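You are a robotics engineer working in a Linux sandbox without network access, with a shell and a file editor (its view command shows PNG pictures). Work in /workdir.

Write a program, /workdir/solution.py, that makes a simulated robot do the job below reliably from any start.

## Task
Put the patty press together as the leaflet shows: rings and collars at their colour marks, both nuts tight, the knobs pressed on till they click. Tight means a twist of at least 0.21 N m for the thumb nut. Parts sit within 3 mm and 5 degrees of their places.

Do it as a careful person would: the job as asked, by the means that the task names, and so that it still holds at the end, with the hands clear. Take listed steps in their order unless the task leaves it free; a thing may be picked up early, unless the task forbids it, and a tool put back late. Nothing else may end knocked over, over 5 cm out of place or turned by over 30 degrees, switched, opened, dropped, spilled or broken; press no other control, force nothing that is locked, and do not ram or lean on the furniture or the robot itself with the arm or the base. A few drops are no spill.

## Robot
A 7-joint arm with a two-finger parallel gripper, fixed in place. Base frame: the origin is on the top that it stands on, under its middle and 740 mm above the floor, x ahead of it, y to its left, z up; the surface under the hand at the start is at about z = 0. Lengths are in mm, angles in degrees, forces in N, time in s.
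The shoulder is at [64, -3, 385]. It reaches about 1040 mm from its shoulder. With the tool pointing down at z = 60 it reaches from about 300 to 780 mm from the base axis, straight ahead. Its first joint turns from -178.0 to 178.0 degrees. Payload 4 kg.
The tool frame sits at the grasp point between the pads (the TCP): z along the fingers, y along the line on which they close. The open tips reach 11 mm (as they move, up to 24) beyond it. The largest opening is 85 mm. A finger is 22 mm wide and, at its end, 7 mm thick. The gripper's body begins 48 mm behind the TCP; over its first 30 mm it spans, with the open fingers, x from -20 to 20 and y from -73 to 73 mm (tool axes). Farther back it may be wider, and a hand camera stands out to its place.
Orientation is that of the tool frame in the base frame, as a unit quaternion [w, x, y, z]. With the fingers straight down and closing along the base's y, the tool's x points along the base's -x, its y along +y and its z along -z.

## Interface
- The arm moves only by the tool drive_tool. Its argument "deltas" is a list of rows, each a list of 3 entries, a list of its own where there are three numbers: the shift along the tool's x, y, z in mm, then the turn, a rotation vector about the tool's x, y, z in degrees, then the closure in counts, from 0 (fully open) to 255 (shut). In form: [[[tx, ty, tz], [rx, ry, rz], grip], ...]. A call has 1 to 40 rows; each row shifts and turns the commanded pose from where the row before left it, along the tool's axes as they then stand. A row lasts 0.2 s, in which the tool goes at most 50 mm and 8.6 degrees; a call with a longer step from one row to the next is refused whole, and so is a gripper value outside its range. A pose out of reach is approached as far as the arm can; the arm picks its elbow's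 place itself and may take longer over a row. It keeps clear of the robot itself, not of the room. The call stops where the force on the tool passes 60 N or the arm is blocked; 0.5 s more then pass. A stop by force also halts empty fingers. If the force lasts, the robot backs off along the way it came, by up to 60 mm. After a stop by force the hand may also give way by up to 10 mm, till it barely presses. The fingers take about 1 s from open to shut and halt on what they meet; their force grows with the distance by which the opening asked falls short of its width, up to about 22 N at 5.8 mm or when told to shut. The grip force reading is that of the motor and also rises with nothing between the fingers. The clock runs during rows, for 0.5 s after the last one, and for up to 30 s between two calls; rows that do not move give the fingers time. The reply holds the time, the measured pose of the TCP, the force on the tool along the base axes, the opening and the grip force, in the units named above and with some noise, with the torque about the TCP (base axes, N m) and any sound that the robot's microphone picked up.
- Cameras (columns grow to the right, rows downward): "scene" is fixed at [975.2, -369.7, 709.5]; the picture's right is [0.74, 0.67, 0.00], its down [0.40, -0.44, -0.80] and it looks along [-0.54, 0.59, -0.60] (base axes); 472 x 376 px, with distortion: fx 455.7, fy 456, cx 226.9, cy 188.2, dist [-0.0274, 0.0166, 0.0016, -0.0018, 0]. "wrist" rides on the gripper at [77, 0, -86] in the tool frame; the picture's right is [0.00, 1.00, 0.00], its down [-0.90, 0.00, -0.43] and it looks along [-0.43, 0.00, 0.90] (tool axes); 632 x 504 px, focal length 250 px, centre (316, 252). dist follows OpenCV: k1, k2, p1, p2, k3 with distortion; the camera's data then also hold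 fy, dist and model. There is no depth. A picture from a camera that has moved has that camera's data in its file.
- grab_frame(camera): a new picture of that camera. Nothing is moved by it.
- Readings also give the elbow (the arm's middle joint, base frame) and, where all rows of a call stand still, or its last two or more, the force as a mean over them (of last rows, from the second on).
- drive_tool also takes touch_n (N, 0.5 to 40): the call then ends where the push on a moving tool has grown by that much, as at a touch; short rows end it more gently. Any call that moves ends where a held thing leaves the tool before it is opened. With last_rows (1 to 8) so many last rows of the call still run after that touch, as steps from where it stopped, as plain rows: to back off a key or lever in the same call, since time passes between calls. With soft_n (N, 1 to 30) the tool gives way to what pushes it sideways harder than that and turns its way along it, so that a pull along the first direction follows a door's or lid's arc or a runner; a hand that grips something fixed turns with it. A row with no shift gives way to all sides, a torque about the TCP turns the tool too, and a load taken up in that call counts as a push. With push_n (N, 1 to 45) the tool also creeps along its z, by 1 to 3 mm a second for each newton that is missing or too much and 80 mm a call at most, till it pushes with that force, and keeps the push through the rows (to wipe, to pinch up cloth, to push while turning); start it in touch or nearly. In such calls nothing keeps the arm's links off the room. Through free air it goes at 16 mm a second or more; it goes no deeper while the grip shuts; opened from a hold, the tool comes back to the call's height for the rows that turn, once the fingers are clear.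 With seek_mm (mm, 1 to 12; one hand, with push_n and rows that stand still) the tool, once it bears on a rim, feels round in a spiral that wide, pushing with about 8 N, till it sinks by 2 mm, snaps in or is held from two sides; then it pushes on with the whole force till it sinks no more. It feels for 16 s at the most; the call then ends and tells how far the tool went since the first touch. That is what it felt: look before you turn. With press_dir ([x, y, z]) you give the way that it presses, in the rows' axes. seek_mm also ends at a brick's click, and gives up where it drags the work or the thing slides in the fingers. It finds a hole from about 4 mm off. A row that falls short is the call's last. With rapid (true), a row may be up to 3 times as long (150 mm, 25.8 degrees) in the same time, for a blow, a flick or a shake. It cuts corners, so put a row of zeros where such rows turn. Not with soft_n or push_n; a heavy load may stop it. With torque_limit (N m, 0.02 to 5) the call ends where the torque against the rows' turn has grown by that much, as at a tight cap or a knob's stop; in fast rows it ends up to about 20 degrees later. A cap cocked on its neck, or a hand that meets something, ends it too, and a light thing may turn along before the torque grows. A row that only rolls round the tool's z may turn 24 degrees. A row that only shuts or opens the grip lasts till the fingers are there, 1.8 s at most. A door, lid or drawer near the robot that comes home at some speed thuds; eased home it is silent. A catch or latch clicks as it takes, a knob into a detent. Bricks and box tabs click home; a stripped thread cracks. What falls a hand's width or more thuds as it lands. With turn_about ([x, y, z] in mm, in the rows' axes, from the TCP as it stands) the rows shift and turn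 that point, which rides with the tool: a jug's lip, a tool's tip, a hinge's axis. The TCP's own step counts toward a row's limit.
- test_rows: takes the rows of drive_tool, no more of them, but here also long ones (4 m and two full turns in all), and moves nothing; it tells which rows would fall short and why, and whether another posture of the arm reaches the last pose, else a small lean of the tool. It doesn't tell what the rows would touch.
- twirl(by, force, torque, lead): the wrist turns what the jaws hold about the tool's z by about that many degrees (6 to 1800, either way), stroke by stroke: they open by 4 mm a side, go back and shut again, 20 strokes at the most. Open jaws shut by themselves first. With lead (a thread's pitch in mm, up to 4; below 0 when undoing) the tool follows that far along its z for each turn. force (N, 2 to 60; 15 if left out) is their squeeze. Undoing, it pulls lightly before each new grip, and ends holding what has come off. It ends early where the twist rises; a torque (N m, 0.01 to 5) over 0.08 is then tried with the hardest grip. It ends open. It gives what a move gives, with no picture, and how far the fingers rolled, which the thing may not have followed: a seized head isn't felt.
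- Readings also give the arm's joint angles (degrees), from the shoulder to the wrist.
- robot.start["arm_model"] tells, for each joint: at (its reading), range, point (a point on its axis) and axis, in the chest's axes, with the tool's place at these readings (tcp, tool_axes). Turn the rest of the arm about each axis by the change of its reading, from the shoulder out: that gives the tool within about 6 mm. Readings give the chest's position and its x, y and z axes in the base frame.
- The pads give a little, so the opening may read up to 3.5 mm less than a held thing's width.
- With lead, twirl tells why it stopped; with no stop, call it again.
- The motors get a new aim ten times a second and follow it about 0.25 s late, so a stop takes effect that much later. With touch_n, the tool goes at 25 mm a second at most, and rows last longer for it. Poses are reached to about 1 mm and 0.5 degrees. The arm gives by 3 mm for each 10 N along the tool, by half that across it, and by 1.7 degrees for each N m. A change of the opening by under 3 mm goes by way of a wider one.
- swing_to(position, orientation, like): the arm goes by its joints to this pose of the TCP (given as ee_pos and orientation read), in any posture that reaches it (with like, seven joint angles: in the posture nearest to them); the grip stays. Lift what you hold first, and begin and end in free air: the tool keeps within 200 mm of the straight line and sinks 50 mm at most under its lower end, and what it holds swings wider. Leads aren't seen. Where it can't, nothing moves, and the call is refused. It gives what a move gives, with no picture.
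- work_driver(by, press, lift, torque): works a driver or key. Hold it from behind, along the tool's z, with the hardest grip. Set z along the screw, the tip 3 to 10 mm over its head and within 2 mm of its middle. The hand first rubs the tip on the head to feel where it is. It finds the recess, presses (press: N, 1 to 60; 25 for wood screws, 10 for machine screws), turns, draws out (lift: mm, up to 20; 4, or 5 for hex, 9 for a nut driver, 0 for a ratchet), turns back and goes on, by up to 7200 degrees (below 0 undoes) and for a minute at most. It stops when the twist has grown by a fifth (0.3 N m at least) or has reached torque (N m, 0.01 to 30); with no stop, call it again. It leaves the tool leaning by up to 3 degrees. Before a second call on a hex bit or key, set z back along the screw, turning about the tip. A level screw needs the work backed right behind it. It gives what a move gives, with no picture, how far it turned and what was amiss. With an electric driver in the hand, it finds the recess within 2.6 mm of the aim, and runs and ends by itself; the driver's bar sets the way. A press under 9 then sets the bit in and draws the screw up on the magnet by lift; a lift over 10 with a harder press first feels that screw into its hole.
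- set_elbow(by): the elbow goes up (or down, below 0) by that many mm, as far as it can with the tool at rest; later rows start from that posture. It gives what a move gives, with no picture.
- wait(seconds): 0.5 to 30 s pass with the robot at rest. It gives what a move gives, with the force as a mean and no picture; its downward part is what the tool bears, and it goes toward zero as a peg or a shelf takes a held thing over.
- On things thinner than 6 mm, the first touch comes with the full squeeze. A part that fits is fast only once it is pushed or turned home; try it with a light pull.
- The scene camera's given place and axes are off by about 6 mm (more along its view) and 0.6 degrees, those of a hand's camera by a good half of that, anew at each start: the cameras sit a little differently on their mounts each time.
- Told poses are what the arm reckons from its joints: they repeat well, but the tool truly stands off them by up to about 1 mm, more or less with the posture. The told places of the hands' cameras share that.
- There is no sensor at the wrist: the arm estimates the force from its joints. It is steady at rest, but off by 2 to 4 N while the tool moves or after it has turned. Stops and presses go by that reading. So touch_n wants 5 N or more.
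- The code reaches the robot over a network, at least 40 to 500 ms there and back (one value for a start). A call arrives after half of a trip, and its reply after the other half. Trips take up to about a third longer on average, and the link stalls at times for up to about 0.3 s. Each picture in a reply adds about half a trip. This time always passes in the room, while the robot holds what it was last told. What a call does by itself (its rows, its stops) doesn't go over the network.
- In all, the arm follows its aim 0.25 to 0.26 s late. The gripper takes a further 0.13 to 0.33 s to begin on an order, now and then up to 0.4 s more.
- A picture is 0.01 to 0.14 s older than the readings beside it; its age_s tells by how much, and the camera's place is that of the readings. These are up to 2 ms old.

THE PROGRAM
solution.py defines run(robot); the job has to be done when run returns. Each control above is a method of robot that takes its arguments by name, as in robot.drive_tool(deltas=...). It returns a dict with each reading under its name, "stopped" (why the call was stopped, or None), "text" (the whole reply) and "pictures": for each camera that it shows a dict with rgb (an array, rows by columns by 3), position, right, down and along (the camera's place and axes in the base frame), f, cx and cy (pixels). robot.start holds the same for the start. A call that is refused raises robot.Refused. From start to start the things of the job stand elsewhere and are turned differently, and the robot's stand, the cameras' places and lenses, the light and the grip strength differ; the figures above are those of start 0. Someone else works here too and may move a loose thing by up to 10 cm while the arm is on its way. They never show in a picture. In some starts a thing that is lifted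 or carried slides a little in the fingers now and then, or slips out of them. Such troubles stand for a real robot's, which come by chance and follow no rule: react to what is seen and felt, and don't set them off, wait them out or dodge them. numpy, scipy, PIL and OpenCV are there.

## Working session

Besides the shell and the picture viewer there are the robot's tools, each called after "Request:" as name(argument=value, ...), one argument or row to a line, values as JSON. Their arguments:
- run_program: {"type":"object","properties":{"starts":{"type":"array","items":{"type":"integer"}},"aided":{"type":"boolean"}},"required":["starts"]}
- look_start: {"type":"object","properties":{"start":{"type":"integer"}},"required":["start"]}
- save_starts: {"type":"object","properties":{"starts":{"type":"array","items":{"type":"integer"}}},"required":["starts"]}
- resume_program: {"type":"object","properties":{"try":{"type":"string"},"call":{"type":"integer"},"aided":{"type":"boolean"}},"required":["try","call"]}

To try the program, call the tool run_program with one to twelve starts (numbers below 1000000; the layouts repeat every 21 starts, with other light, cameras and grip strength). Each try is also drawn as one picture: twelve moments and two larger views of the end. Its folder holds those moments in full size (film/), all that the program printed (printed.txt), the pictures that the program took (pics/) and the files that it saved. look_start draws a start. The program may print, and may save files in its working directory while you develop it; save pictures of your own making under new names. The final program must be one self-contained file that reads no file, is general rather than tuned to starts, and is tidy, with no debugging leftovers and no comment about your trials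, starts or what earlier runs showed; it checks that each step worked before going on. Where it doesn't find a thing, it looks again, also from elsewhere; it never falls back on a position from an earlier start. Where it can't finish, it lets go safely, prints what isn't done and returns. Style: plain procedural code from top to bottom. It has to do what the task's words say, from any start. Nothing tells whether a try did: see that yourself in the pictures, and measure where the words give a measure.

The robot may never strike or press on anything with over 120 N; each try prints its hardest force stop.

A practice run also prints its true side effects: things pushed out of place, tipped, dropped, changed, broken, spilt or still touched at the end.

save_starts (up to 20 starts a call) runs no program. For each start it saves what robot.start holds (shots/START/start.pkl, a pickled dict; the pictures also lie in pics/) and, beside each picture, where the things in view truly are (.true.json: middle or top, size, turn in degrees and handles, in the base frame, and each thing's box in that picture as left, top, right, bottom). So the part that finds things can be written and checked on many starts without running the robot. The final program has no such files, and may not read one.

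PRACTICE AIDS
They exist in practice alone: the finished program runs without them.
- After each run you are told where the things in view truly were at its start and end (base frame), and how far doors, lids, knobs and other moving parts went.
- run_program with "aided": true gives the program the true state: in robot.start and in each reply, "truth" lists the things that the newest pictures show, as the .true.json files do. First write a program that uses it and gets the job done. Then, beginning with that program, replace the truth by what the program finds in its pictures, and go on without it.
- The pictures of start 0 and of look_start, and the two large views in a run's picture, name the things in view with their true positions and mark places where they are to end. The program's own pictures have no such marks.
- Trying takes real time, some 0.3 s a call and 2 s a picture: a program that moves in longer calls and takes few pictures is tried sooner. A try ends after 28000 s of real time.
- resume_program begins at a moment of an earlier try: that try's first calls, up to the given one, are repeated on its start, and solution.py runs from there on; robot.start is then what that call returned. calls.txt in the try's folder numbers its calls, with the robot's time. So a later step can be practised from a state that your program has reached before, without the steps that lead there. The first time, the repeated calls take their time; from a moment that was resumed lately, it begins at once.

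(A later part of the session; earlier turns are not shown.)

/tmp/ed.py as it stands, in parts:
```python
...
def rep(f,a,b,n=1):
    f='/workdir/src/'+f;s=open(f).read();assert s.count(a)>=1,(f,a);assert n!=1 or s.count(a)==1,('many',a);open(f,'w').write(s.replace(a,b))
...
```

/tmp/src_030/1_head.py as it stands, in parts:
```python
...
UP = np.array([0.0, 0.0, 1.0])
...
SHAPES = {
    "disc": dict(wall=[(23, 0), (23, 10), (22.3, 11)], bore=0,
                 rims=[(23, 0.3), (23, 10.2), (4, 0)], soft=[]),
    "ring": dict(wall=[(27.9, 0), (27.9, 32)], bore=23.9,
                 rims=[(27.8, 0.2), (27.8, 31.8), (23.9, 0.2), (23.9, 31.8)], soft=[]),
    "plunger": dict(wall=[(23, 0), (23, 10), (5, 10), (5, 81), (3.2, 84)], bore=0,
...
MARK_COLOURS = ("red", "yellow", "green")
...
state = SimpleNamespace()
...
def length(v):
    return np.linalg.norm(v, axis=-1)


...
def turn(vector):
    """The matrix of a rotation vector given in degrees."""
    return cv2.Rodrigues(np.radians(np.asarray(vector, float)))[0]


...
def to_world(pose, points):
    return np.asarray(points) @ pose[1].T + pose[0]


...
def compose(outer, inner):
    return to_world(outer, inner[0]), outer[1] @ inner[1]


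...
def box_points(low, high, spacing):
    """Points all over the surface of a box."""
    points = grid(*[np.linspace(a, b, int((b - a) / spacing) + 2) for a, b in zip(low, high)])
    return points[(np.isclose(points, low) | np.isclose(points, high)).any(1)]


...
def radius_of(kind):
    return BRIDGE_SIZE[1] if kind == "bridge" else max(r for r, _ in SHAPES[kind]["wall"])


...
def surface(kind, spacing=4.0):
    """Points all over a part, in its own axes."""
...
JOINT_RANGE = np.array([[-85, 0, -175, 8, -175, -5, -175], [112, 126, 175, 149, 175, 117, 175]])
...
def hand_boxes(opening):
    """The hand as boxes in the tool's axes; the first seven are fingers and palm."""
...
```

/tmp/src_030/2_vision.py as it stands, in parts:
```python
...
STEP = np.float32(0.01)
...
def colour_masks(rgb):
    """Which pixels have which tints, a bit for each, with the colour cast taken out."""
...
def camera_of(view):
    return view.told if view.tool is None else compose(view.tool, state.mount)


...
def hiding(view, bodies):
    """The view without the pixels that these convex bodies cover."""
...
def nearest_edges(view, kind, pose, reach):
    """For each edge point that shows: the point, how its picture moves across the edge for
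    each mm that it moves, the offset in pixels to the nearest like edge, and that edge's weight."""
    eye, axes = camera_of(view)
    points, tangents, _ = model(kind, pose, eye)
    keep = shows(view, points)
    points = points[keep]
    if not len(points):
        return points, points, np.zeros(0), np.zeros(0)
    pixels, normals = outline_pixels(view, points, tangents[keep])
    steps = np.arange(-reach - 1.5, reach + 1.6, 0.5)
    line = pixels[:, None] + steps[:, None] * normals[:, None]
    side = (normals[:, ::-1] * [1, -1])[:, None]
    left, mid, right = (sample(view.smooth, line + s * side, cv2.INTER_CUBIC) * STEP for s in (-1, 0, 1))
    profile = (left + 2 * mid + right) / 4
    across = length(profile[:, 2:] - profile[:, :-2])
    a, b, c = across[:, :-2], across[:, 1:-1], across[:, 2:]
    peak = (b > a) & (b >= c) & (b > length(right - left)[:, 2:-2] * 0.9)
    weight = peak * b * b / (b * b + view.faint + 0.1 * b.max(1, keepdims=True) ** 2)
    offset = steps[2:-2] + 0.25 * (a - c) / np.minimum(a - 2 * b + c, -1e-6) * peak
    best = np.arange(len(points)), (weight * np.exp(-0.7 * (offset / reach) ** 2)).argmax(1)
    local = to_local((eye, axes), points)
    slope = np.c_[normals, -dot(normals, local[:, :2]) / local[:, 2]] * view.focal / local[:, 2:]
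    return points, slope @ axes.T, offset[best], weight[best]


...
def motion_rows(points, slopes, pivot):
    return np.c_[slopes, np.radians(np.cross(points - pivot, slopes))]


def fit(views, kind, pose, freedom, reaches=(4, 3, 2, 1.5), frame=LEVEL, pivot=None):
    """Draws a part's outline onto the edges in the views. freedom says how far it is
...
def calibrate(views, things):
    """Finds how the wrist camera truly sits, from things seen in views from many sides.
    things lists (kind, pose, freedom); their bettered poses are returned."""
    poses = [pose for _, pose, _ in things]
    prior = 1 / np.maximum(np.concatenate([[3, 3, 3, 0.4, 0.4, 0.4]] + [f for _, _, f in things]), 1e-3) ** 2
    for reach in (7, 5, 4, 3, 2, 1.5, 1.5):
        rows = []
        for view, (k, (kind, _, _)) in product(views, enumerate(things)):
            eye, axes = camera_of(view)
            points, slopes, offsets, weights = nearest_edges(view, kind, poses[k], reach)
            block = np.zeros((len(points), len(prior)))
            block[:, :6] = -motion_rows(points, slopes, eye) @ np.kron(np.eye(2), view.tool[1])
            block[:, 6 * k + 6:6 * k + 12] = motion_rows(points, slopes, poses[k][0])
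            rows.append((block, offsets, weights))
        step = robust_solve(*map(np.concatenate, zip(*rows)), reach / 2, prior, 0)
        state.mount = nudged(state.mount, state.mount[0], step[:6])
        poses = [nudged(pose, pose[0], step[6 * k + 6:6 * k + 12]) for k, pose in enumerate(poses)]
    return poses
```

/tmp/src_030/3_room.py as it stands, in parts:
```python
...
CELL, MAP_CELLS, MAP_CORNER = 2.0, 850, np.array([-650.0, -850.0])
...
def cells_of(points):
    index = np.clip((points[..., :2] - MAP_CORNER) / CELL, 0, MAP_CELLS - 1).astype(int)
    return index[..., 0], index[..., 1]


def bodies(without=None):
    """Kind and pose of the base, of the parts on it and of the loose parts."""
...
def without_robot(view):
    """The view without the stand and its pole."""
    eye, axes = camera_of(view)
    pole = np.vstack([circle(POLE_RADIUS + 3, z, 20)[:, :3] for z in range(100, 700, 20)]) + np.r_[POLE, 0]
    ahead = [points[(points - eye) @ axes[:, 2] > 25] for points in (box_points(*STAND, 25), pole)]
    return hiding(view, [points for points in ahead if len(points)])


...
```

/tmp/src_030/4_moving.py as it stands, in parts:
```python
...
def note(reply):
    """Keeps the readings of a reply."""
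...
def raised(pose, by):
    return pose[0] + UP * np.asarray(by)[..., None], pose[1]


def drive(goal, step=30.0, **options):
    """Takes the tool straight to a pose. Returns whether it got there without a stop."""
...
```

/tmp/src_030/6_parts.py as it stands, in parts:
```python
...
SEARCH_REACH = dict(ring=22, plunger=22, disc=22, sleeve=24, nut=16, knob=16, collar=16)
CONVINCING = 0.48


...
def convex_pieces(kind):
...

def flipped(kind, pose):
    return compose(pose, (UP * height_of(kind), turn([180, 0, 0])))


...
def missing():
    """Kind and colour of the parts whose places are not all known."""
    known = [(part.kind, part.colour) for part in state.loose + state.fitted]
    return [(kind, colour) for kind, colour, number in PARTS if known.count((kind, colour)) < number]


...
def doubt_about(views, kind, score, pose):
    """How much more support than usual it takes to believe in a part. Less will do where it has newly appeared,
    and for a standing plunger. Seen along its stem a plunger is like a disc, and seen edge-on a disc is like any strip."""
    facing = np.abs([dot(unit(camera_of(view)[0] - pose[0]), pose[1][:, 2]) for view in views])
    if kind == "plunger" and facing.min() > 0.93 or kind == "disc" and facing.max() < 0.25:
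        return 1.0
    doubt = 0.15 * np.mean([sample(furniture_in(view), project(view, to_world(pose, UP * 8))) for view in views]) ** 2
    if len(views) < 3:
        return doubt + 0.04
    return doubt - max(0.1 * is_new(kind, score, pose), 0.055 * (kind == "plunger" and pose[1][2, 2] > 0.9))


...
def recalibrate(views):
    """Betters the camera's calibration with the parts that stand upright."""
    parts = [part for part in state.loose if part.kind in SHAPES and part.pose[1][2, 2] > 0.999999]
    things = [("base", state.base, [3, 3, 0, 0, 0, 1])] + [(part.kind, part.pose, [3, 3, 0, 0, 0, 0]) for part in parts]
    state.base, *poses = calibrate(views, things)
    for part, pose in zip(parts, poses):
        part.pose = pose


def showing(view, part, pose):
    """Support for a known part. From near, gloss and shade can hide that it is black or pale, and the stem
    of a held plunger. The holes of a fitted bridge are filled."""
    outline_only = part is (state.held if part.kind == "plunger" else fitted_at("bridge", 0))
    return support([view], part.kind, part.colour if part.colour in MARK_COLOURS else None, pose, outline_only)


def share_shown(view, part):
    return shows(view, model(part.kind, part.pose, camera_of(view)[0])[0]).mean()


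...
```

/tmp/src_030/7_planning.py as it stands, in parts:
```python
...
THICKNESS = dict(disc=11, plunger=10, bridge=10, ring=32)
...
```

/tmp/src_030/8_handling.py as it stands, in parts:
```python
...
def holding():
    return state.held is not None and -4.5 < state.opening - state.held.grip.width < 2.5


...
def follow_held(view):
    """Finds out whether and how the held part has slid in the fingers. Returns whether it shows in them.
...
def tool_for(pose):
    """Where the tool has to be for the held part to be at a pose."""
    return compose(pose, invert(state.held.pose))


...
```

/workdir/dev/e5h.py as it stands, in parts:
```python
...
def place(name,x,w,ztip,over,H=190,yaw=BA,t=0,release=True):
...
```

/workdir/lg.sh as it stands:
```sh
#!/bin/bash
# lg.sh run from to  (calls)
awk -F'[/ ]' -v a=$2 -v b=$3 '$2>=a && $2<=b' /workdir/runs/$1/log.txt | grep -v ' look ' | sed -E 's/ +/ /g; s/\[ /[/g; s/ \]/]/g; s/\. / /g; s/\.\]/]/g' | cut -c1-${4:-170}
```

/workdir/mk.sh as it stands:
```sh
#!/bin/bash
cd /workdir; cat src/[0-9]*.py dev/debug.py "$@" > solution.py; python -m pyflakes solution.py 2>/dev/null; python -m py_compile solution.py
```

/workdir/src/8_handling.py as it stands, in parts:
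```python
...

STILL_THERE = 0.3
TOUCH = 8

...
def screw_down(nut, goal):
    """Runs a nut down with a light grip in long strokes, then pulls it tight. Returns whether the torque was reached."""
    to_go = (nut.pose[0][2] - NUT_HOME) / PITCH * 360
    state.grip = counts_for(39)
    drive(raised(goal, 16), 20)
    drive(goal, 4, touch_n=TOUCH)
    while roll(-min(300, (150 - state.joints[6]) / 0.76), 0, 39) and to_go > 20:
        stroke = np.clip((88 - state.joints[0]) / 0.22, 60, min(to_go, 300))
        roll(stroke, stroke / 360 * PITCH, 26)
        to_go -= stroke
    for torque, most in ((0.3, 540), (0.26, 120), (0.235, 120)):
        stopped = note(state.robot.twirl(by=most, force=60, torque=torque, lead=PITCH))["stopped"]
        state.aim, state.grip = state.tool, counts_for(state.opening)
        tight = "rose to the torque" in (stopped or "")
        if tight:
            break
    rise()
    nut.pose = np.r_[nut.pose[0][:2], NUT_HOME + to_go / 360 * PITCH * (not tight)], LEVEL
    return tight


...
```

```bash
cd /workdir && ./lg.sh 030_start243 305 335 150; ./lg.sh 030_start243 498 508 150; ./lg.sh 030_start232 354 366 150
```

```text
582/305 base True d [0.3 -0.1] 0.03
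582/305 fitted True sleeve [119.8 -0.2 14] t0.0 s0.63
582/305 == PUT bridge black 0 cpu 130
582/305 pick bridge [282.7 742.8 20.1] t0.0 s0.63 cost 23 lean 24 w 32 to [104.6 320.2 72] 0.0
587/306 swing [146 626 161] [72 58 -14 61 3 61 -47] dq 0 w 31.5
590/307 swing [288 738 167] [64 77 -2 19 -20 77 -106] dq 2 w 31.5
590/308 sight True bridge [282.9 742.4 20.1] t0.0 s0.74 d [0.2 -0.4 0]
593/309 drive [287.8 737.1 66.1] F [-1.2 -1.7 2.5] w 43.7 j [63 -102] 
593/310 sight True bridge [282.9 741.7 20.5] t0.0 s0.51 d [-0.1 -0.8 0.4]
595/311 drive [288.1 736.4 42.2] F [-0.6 -0.2 0.3] w 43.7 j [63 -101] 
596/312 drive [288.2 736.5 42.5] F [-1.5 -0.2 0.3] w 31.9 j [63 -101] 
599/314 drive [288 736 170.8] F [0.9 -0.8 -2.4] w 31.9 j [63 -105] 
603/315 swing [128 599 235] [73 48 -4 67 -15 66 -46] dq 1 w 31.9
607/316 swing [99 326 167] [85 39 -18 112 31 55 14] dq 1 w 31.9
607/317 held True bridge [2 0.3 23.1] t156.0 s0.70 was 0.70 d [0.2 0 0]
607/317 base False d [0 0] 0.00
607/317 !! nobase
610/318 swing [149 364 219] [55 28 -22 113 6 43 19] dq 1 w 31.9
610/319 base True d [0.3 0.1] -0.03
611/320 drive [149 364.6 225.6] F [-0.9 1.9 -4.6] w 31.9 j [55 19] 
614/321 swing [99 325 167] [86 39 -17 112 31 55 14] dq 0 w 31.9
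614/322 held True bridge [2 0.3 23.1] t156.0 s0.70 was 0.70 d [-0 -0 0]
614/322 base False d [0 0] 0.00
614/322 !! nobase
618/323 swing [194 379 237] [53 28 -21 107 8 49 66] dq 0 w 31.9
618/324 base True d [-0.2 1.1] 0.04
622/325 swing [99 326 167] [86 38 -17 112 31 55 15] dq 0 w 31.9
622/326 held True bridge [1.9 0.3 23.1] t156.0 s0.70 was 0.70 d [-0 -0 0]
622/326 base False d [0 0] 0.00
622/326 !! nobase
623/327 drive [98.7 326.2 139.8] F [1.1 2 -4.4] w 31.9 j [87 12] 
623/328 base True d [-0.5 -0.5] -0.09
623/328 held True bridge [1.9 0.3 23.1] t156.0 s0.70 was 0.70 d [-0 0 0]
624/329 drive [97.9 325.8 136.2] F [3.2 3 -2.5] w 31.9 j [87 12] 
629/330 drive [98 325.3 94.7] F [-0.7 -1.5 -2.5] w 31.9 j [88 9] stopped in row 22: the force on the tool changed by as much as was ask 
629/330 !! retry bridge 16
629/330 foot [103.9 320.5 72.8] 0.2
631/331 drive [98.1 325.5 94.7] F [0 -1 -0.5] w 43.7 j [88 9] 
632/332 drive [97.9 325.7 169] F [-0.6 0.8 -3.5] w 43.7 j [85 14] 
632/333 base True d [0.4 -0.4] 0.04
632/333 fitted True bridge [0.1 0 72] t0.0 s0.59
632/333 == PUT nut black -120 cpu 134
632/333 pick nut [22.3 610.9 -0] t0.0 s0.66 cost 7 lean 0 w 29.3 to [194.9 241.3 89.6] 0.0
636/334 swing [22 611 175] [87 54 -13 65 12 62 34] dq 1 w 43.7
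636/335 sight True nut [22.3 610.9 0] t0.0 s0.68 d [-0 0 0]
1010/498 base True d [0 -0.1] -0.03
1010/498 held True collar [-2.2 0.3 29.3] t178.0 s0.51 was 0.51 d [-0.2 0.1 0]
1011/499 drive [52.3 365.1 143.7] F [2.6 3 -5.3] w 22.1 j [77 59] 
1015/500 drive [52.4 364.6 111.5] F [-0.5 0.1 2.3] w 22.1 j [79 57] stopped in row 18: the force on the tool changed by as much as was ask 
1015/500 foot [53.6 364.5 82.1] 0.3
1017/501 drive [52.4 364.6 111.5] F [-0.6 0.2 1.2] w 34.9 j [79 57] 
1018/502 drive [52.4 364.8 169.5] F [-0.1 0.8 0.2] w 34.9 j [75 60] 
1018/503 base True d [0.1 -0.2] 0.03
1018/503 fitted False collar [68 0 82] t0.0 s0.40
1018/503 !! notfitted collar
1021/504 swing [7 297 246] [64 20 -32 122 -1 45 79] dq 2 w 34.9
1021/505 base True d [-0.4 0.1] 0.01
1021/505 fitted True collar [67.8 -0.1 82] t0.0 s0.57
1021/505 == PUT knob black -68 cpu 141
1021/505 pick knob [179.9 536.4 8] t0.0 s0.61 cost 3 lean 0 w 30.5 to [155.5 276.4 98] 0.0
1024/506 swing [180 537 180] [76 46 -3 81 2 53 110] dq 2 w 34.9
1024/507 sight True knob [181.8 535.2 8] t0.0 s0.63 d [1.9 -1.2 -0]
1026/508 drive [182.2 535.8 66.9] F [1 1.6 2.6] w 42.8 j [75 109] 
899/354 drive [604.5 166.6 35.5] F [-1.5 1.6 0.6] w 22.0 j [12 99] 
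902/356 drive [604.1 167 180.2] F [-0.1 0.9 1] w 22.0 j [12 98] 
909/357 swing [272 364 174] [58 48 -1 83 -1 73 -4] dq 0 w 22.0
909/358 held True collar [2.7 0.4 31.5] t155.6 s0.71 was 0.71 d [-0.3 0.1 -0]
909/358 base False d [0 0] 0.00
909/358 !! nobase
912/359 swing [504 328 204] [33 56 0 58 -7 83 -3] dq 0 w 22.0
912/360 base True d [1.9 -0.3] 0.06
916/361 swing [278 359 176] [49 46 -1 89 -12 67 -24] dq 1 w 22.0
916/362 held True collar [3 0.6 31.5] t155.6 s0.71 was 0.71 d [0.3 0.1 0]
916/362 base True d [-1.5 -0.3] -0.30
918/363 drive [276 358.2 148] F [-0.6 -0.2 1.7] w 22.0 j [49 -24] 
918/364 base False d [0 0] 0.00
918/364 !! nobase
918/364 held True collar [3.1 0.5 31.5] t155.6 s0.71 was 0.71 d [0.1 -0.1 0]
920/365 drive [276.1 358.6 143.7] F [-1.7 0.4 2.9] w 22.0 j [49 -24] 
925/366 drive [276.4 358.3 111.6] F [0.2 -3.4 -0.8] w 22.0 j [48 -23] stopped in row 18: the force on the tool changed by as much as was ask 
925/366 foot [266.9 354.7 81.6] 0.1
```

```bash
cd /workdir && cat src/[0-9]*.py > /tmp/final.py && python -m pyflakes /tmp/final.py; python - <<'E'
import re,ast
s=open('/tmp/final.py').read()
t=ast.parse(s)
names=[n.name for n in t.body if isinstance(n,ast.FunctionDef)]+[x.id for n in t.body if isinstance(n,ast.Assign) for tg in n.targets for x in ast.walk(tg) if isinstance(x,ast.Name)]
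uses={}
for n in ast.walk(t):
    if isinstance(n,ast.Name) and isinstance(n.ctx,ast.Load): uses[n.id]=uses.get(n.id,0)+1
print('unused',[n for n in names if not uses.get(n)])
for f in t.body:
    if isinstance(f,ast.FunctionDef):
        L={n.id for n in ast.walk(f) if isinstance(n,ast.Name) and isinstance(n.ctx,ast.Load)}
        S={n.id for n in ast.walk(f) if isinstance(n,ast.Name) and isinstance(n.ctx,ast.Store)}|{a.arg for a in f.args.args}
        if S-L-{'_'}: print(f.name,S-L-{'_'})
print(len(s.splitlines()),'lines')
E
grep -n '.\{121,\}' src/*.py
```

```text
unused ['run']
calibrate {'axes'}
1992 lines
src/1_head.py:60:         + [("plunger", "steel", 3), ("disc", "pale", 3), ("sleeve", "pale", 2), ("nut", "black", 2), ("knob", "black", 3)]
src/1_head.py:291:    return np.vstack([box_points(low, high, spacing * (1 + max(0, -high[2]) / 20)) for low, high in hand_boxes(opening)])
src/2_vision.py:47:    view = SimpleNamespace(smooth=np.round(smooth / STEP).astype(np.int16), field=np.round(field / STEP).astype(np.int16),
src/2_vision.py:172:        points, slopes, offsets, weights = map(np.concatenate, zip(*[nearest_edges(v, kind, pose, reach) for v in views]))
src/2_vision.py:203:    return (np.tile(moves.astype(np.float32), len(pixels)) + pixels.astype(np.float32).ravel()).reshape(len(moves), -1, 2)
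src/3_room.py:25:    points = np.vstack([to_world(pose, surface(kind, CELL)) for kind, pose in bodies(without)] + [state.clutter] + state.bumps[-2:])
src/3_room.py:115:        gaps = cKDTree(to_world(pose, surface(kind, 8.0))[:, :2]).query(state.clutter[:, :2], distance_upper_bound=30)[0]
src/4_moving.py:54:    stopped = note(state.robot.swing_to(position=place.tolist(), orientation=[w, x, y, z], like=joints.tolist()))["stopped"]
src/4_moving.py:100:                trials[:, 1:-1] = np.clip(state.random.normal(way[1:-1], scatter), JOINT_RANGE[0] + 12, JOINT_RANGE[1] - 8)
src/5_finding.py:53:    need = np.exp(-cKDTree(np.array(centres)[:, :2]).query(spots[:, :2])[0] / spread) * (maps[16][cells_of(spots)] < 125)
src/6_parts.py:187:                  [turn(UP * (heading + change)) @ turn([0, pitch, 0]) @ turn([side, 0, 0]) for change in range(-4, 5, 2)
src/6_parts.py:201:        if best[0] < 0.27 and (kind in SHAPES or not state.first_views) or best[0] > 0.6 and best[1][1][2, 2] > 0.999999:
src/6_parts.py:263:    and for a standing plunger. Seen along its stem a plunger is like a disc, and seen edge-on a disc is like any strip."""
src/6_parts.py:301:            if score > 0.24 and len(tried) < 8 + 2 * depth and (kind, colour) in missing() and length(tried - place).min() > 5:
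src/6_parts.py:356:            if share_shown(bare, part) > 0.8 and showing(bare, part, fit([bare], part.kind, part.pose, [2] * 3 + [0] * 3)) < 0.3:
src/7_planning.py:27:        holds.append((40, 90, THICKNESS[kind], np.array([0, 5 - radius_of(kind), THICKNESS[kind] / 2]), turn([90, 0, 0])))
src/7_planning.py:137:    turns = [turn(UP * heading) @ turn([0, tilt, 0]) @ turn(UP * spin) for heading in range(0, 360, 15) for spin in spins]
src/8_handling.py:184:    bare = hiding(without_robot(view), [to_world(pose, piece) for kind, pose in others for piece in convex_pieces(kind)])
src/8_handling.py:253:        if not (holding() and follow_held(view) and drive(tool_for(raised(compose(state.base, seat), entry + 5 - home)), 10)):
src/8_handling.py:408:    """Runs a nut down with a light grip in long strokes, then pulls it tight. Returns whether the torque was reached."""
python3.13: No module named pyflakes
```

```bash
cd /workdir/dev && python - <<'E'
from ed import *
rep('1_head.py','''         + [("plunger", "steel", 3), ("disc", "pale", 3), ("sleeve", "pale", 2), ("nut", "black", 2), ("knob", "black", 3)]
         + [("collar", colour, 1) for colour in MARK_COLOURS])''','''         + [("plunger", "steel", 3), ("disc", "pale", 3), ("sleeve", "pale", 2)]
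         + [("nut", "black", 2), ("knob", "black", 3)] + [("collar", colour, 1) for colour in MARK_COLOURS])''')
rep('1_head.py','''    return np.vstack([box_points(low, high, spacing * (1 + max(0, -high[2]) / 20)) for low, high in hand_boxes(opening)])''',
'''    return np.vstack([box_points(low, high, spacing * (1 + max(0, -high[2]) / 20))
                      for low, high in hand_boxes(opening)])''')
rep('2_vision.py','''    view = SimpleNamespace(smooth=np.round(smooth / STEP).astype(np.int16), field=np.round(field / STEP).astype(np.int16),
                           faint=faint, colours=colour_masks(smooth), clear=np.zeros(smooth.shape[:2], np.uint8),
''','''    view = SimpleNamespace(smooth=np.round(smooth / STEP).astype(np.int16), faint=faint,
                           field=np.round(field / STEP).astype(np.int16),
                           colours=colour_masks(smooth), clear=np.zeros(smooth.shape[:2], np.uint8),
''')
rep('2_vision.py','''        points, slopes, offsets, weights = map(np.concatenate, zip(*[nearest_edges(v, kind, pose, reach) for v in views]))
''','''        edges = [nearest_edges(view, kind, pose, reach) for view in views]
        points, slopes, offsets, weights = map(np.concatenate, zip(*edges))
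''')
rep('2_vision.py','''    return (np.tile(moves.astype(np.float32), len(pixels)) + pixels.astype(np.float32).ravel()).reshape(len(moves), -1, 2)''',
'''    rows = np.tile(moves.astype(np.float32), len(pixels)) + pixels.astype(np.float32).ravel()
    return rows.reshape(len(moves), -1, 2)''')
rep('2_vision.py','''            eye, axes = camera_of(view)
            points, slopes, offsets, weights = nearest_edges(view, kind, poses[k], reach)
            block = np.zeros((len(points), len(prior)))
            block[:, :6] = -motion_rows(points, slopes, eye) @''','''            points, slopes, offsets, weights = nearest_edges(view, kind, poses[k], reach)
            block = np.zeros((len(points), len(prior)))
            block[:, :6] = -motion_rows(points, slopes, camera_of(view)[0]) @''')
rep('3_room.py','''    points = np.vstack([to_world(pose, surface(kind, CELL)) for kind, pose in bodies(without)] + [state.clutter] + state.bumps[-2:])
''','''    points = np.vstack([to_world(pose, surface(kind, CELL)) for kind, pose in bodies(without)]
                       + [state.clutter] + state.bumps[-2:])
''')
rep('3_room.py','''        gaps = cKDTree(to_world(pose, surface(kind, 8.0))[:, :2]).query(state.clutter[:, :2], distance_upper_bound=30)[0]
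''','''        footprint = cKDTree(to_world(pose, surface(kind, 8.0))[:, :2])
        gaps = footprint.query(state.clutter[:, :2], distance_upper_bound=30)[0]
''')
rep('4_moving.py','''    stopped = note(state.robot.swing_to(position=place.tolist(), orientation=[w, x, y, z], like=joints.tolist()))["stopped"]
''','''    reply = state.robot.swing_to(position=place.tolist(), orientation=[w, x, y, z], like=joints.tolist())
    stopped = note(reply)["stopped"]
''')
rep('4_moving.py','''                trials[:, 1:-1] = np.clip(state.random.normal(way[1:-1], scatter), JOINT_RANGE[0] + 12, JOINT_RANGE[1] - 8)
''','''                trials[:, 1:-1] = state.random.normal(way[1:-1], scatter).clip(JOINT_RANGE[0] + 12, JOINT_RANGE[1] - 8)
''')
rep('4_moving.py','trials','routes',4)
rep('5_finding.py','''    need = np.exp(-cKDTree(np.array(centres)[:, :2]).query(spots[:, :2])[0] / spread) * (maps[16][cells_of(spots)] < 125)
''','''    gaps = cKDTree(np.array(centres)[:, :2]).query(spots[:, :2])[0]
    need = np.exp(-gaps / spread) * (maps[16][cells_of(spots)] < 125)
''')
rep('6_parts.py','''                  [turn(UP * (heading + change)) @ turn([0, pitch, 0]) @ turn([side, 0, 0]) for change in range(-4, 5, 2)
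                   for pitch in (0, -4, 4, -9, 9, -15, 15, -22, 22) for side in (0, -25, 25, 90)]]''','''                  [turn(UP * (heading + change)) @ turn([0, pitch, 0]) @ turn([side, 0, 0]) for change, pitch, side
                   in product(range(-4, 5, 2), (0, -4, 4, -9, 9, -15, 15, -22, 22), (0, -25, 25, 90))]]''')
rep('6_parts.py','''        if best[0] < 0.27 and (kind in SHAPES or not state.first_views) or best[0] > 0.6 and best[1][1][2, 2] > 0.999999:
''','''        hopeless = best[0] < 0.27 and (kind in SHAPES or not state.first_views)
        if hopeless or best[0] > 0.6 and is_upright(best[1]):
''')
rep('6_parts.py','part.pose[1][2, 2] > 0.999999','is_upright(part.pose)')
rep('6_parts.py','''def flipped(kind, pose):''','''def is_upright(pose):
    return pose[1][2, 2] > 0.999999


def flipped(kind, pose):''')
rep('6_parts.py','''    """How much more support than usual it takes to believe in a part. Less will do where it has newly appeared,
    and for a standing plunger. Seen along its stem a plunger is like a disc, and seen edge-on a disc is like any strip."""''','''    """How much more support than usual it takes to believe in a part. Less will do where it has newly
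    appeared, and for a standing plunger. Seen along its stem, a plunger is like a disc; seen edge-on,
    a disc is like any pale strip."""''')
rep('6_parts.py','''            if score > 0.24 and len(tried) < 8 + 2 * depth and (kind, colour) in missing() and length(tried - place).min() > 5:
''','''            if score <= 0.24 or len(tried) >= 8 + 2 * depth or (kind, colour) not in missing():
                break
            if length(tried - place).min() > 5:
''')
rep('6_parts.py','''            if share_shown(bare, part) > 0.8 and showing(bare, part, fit([bare], part.kind, part.pose, [2] * 3 + [0] * 3)) < 0.3:
''','''            pose = fit([bare], part.kind, part.pose, [2, 2, 2, 0, 0, 0])
            if share_shown(bare, part) > 0.8 and showing(bare, part, pose) < STILL_THERE:
''')
rep('6_parts.py','CONVINCING = 0.48\n','''
# The support that it takes to believe in a part, and to go on believing in a known one.
CONVINCING, STILL_THERE = 0.48, 0.3
''')
rep('8_handling.py','STILL_THERE = 0.3\n','')
rep('7_planning.py','''        holds.append((40, 90, THICKNESS[kind], np.array([0, 5 - radius_of(kind), THICKNESS[kind] / 2]), turn([90, 0, 0])))
''','''        rim = np.array([0, 5 - radius_of(kind), THICKNESS[kind] / 2])
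        holds.append((40, 90, THICKNESS[kind], rim, turn([90, 0, 0])))
''')
rep('7_planning.py','''    turns = [turn(UP * heading) @ turn([0, tilt, 0]) @ turn(UP * spin) for heading in range(0, 360, 15) for spin in spins]
''','''    turns = [turn(UP * heading) @ turn([0, tilt, 0]) @ turn(UP * spin)
             for heading in range(0, 360, 15) for spin in spins]
''')
rep('8_handling.py','''    bare = hiding(without_robot(view), [to_world(pose, piece) for kind, pose in others for piece in convex_pieces(kind)])
''','''    pieces = [to_world(pose, piece) for kind, pose in others for piece in convex_pieces(kind)]
    bare = hiding(without_robot(view), pieces)
''')
rep('8_handling.py','''        if not (holding() and follow_held(view) and drive(tool_for(raised(compose(state.base, seat), entry + 5 - home)), 10)):
''','''        just_over = raised(compose(state.base, seat), entry + 5 - home)
        if not (holding() and follow_held(view) and drive(tool_for(just_over), 10)):
''')
rep('8_handling.py','''then pulls it tight. Returns whether the torque was reached."""''','''then pulls it tight.
    Returns whether the torque was reached."""''')
E
cd ..; grep -n '.\{121,\}' src/*.py; diff <(cat /tmp/src_030/[0-9]*.py) <(cat src/[0-9]*.py) | grep -c '^>'; grep -n -i 'routes' src/4_moving.py; grep -n -iE 'trial|start [0-9]|run [0-9]|earlier' src/*.py
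```

```text
54
75:def route_risk(maps, routes):
77:    along, legs = np.linspace(0, 1, 10)[:, None], np.diff(routes, axis=1)
78:    elbow, wrist, poses = arm_at((routes[:, :-1, None] + legs[:, :, None] * along).reshape(-1, 7))
85:    dangers = np.maximum(dangers, 0).reshape(len(dangers), len(routes), -1)
99:                routes = np.tile(way, (90, 1, 1))
101:                routes[:, 1:-1] = state.random.normal(way[1:-1], scatter).clip(JOINT_RANGE[0] + 12, JOINT_RANGE[1] - 8)
102:                risks = route_risk(maps, routes) + state.random.uniform(0, 3 * refusals, 90)
103:                risk, way = best_of([(risk, way), *zip(risks, routes)], -1)
src/6_parts.py:264:    earlier = best_views(state.first_views, middle_of(kind, pose))
src/6_parts.py:265:    return bool(earlier) and support(earlier, kind, None, pose) < 0.55 * score
src/8_handling.py:348:    Returns the part, or None where an earlier step has to be done again first."""
```

```bash
cd /workdir && cat dev/drop.py && ./mk.sh dev/drop.py
```

```text
# ======== DEV ONLY: drops some parts on purpose, to practise recovery ========
_rng = None; _dropped = set(); _co = carry_over
def carry_over(x):
    global _rng
    _rng = _rng or np.random.default_rng(int(abs(state.mount[0]).sum() * 1e4))
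    kind = state.held.kind; key = (kind, x); first = key not in _dropped; _dropped.add(key)
    way = first and _rng.random() < _PDROP.get(kind, .15) and best_put(seats(kind, x))
    if way:
        path = [present_posture()] + list(route(height_maps(), way[0], 0))
        q = np.vstack([np.linspace(a, b, 30) for a, b in zip(path, path[1:])]); k = int(_rng.uniform(.05, .8) * len(q))
        P = arm_at(q)[2]; pts = to_world((P[0][k], P[1][k]), load_points(12.))
        if stand_gap(pts).min() > 50 and pts[:, 2].min() > 125 and travel(q[k]):
            d = unit((P[0][k + 5] - P[0][k]) * [1, 1, 0]) @ state.tool[1] * 20; g = counts_for(GRIPS[kind][0] + 14); z = [0, 0, 0]
            r = [0, _rng.uniform(-4, 4) * (.2 if kind == 'bridge' else 1), 0]
            note(state.robot.drive_tool(deltas=[[d.tolist(), r, g]] * 3 + [[z, z, g]] * 2 + [[(-d).tolist(), [-a for a in r], g]] * 3 + [[z, z, 255]]))
            state.aim = state.tool; _ev('DROP ' + kind); travel(way[0]); return None
    return _co(x)
_PDROP = dict(bridge=.4, nut=.25, knob=.2, plunger=.4, sleeve=.25)
```

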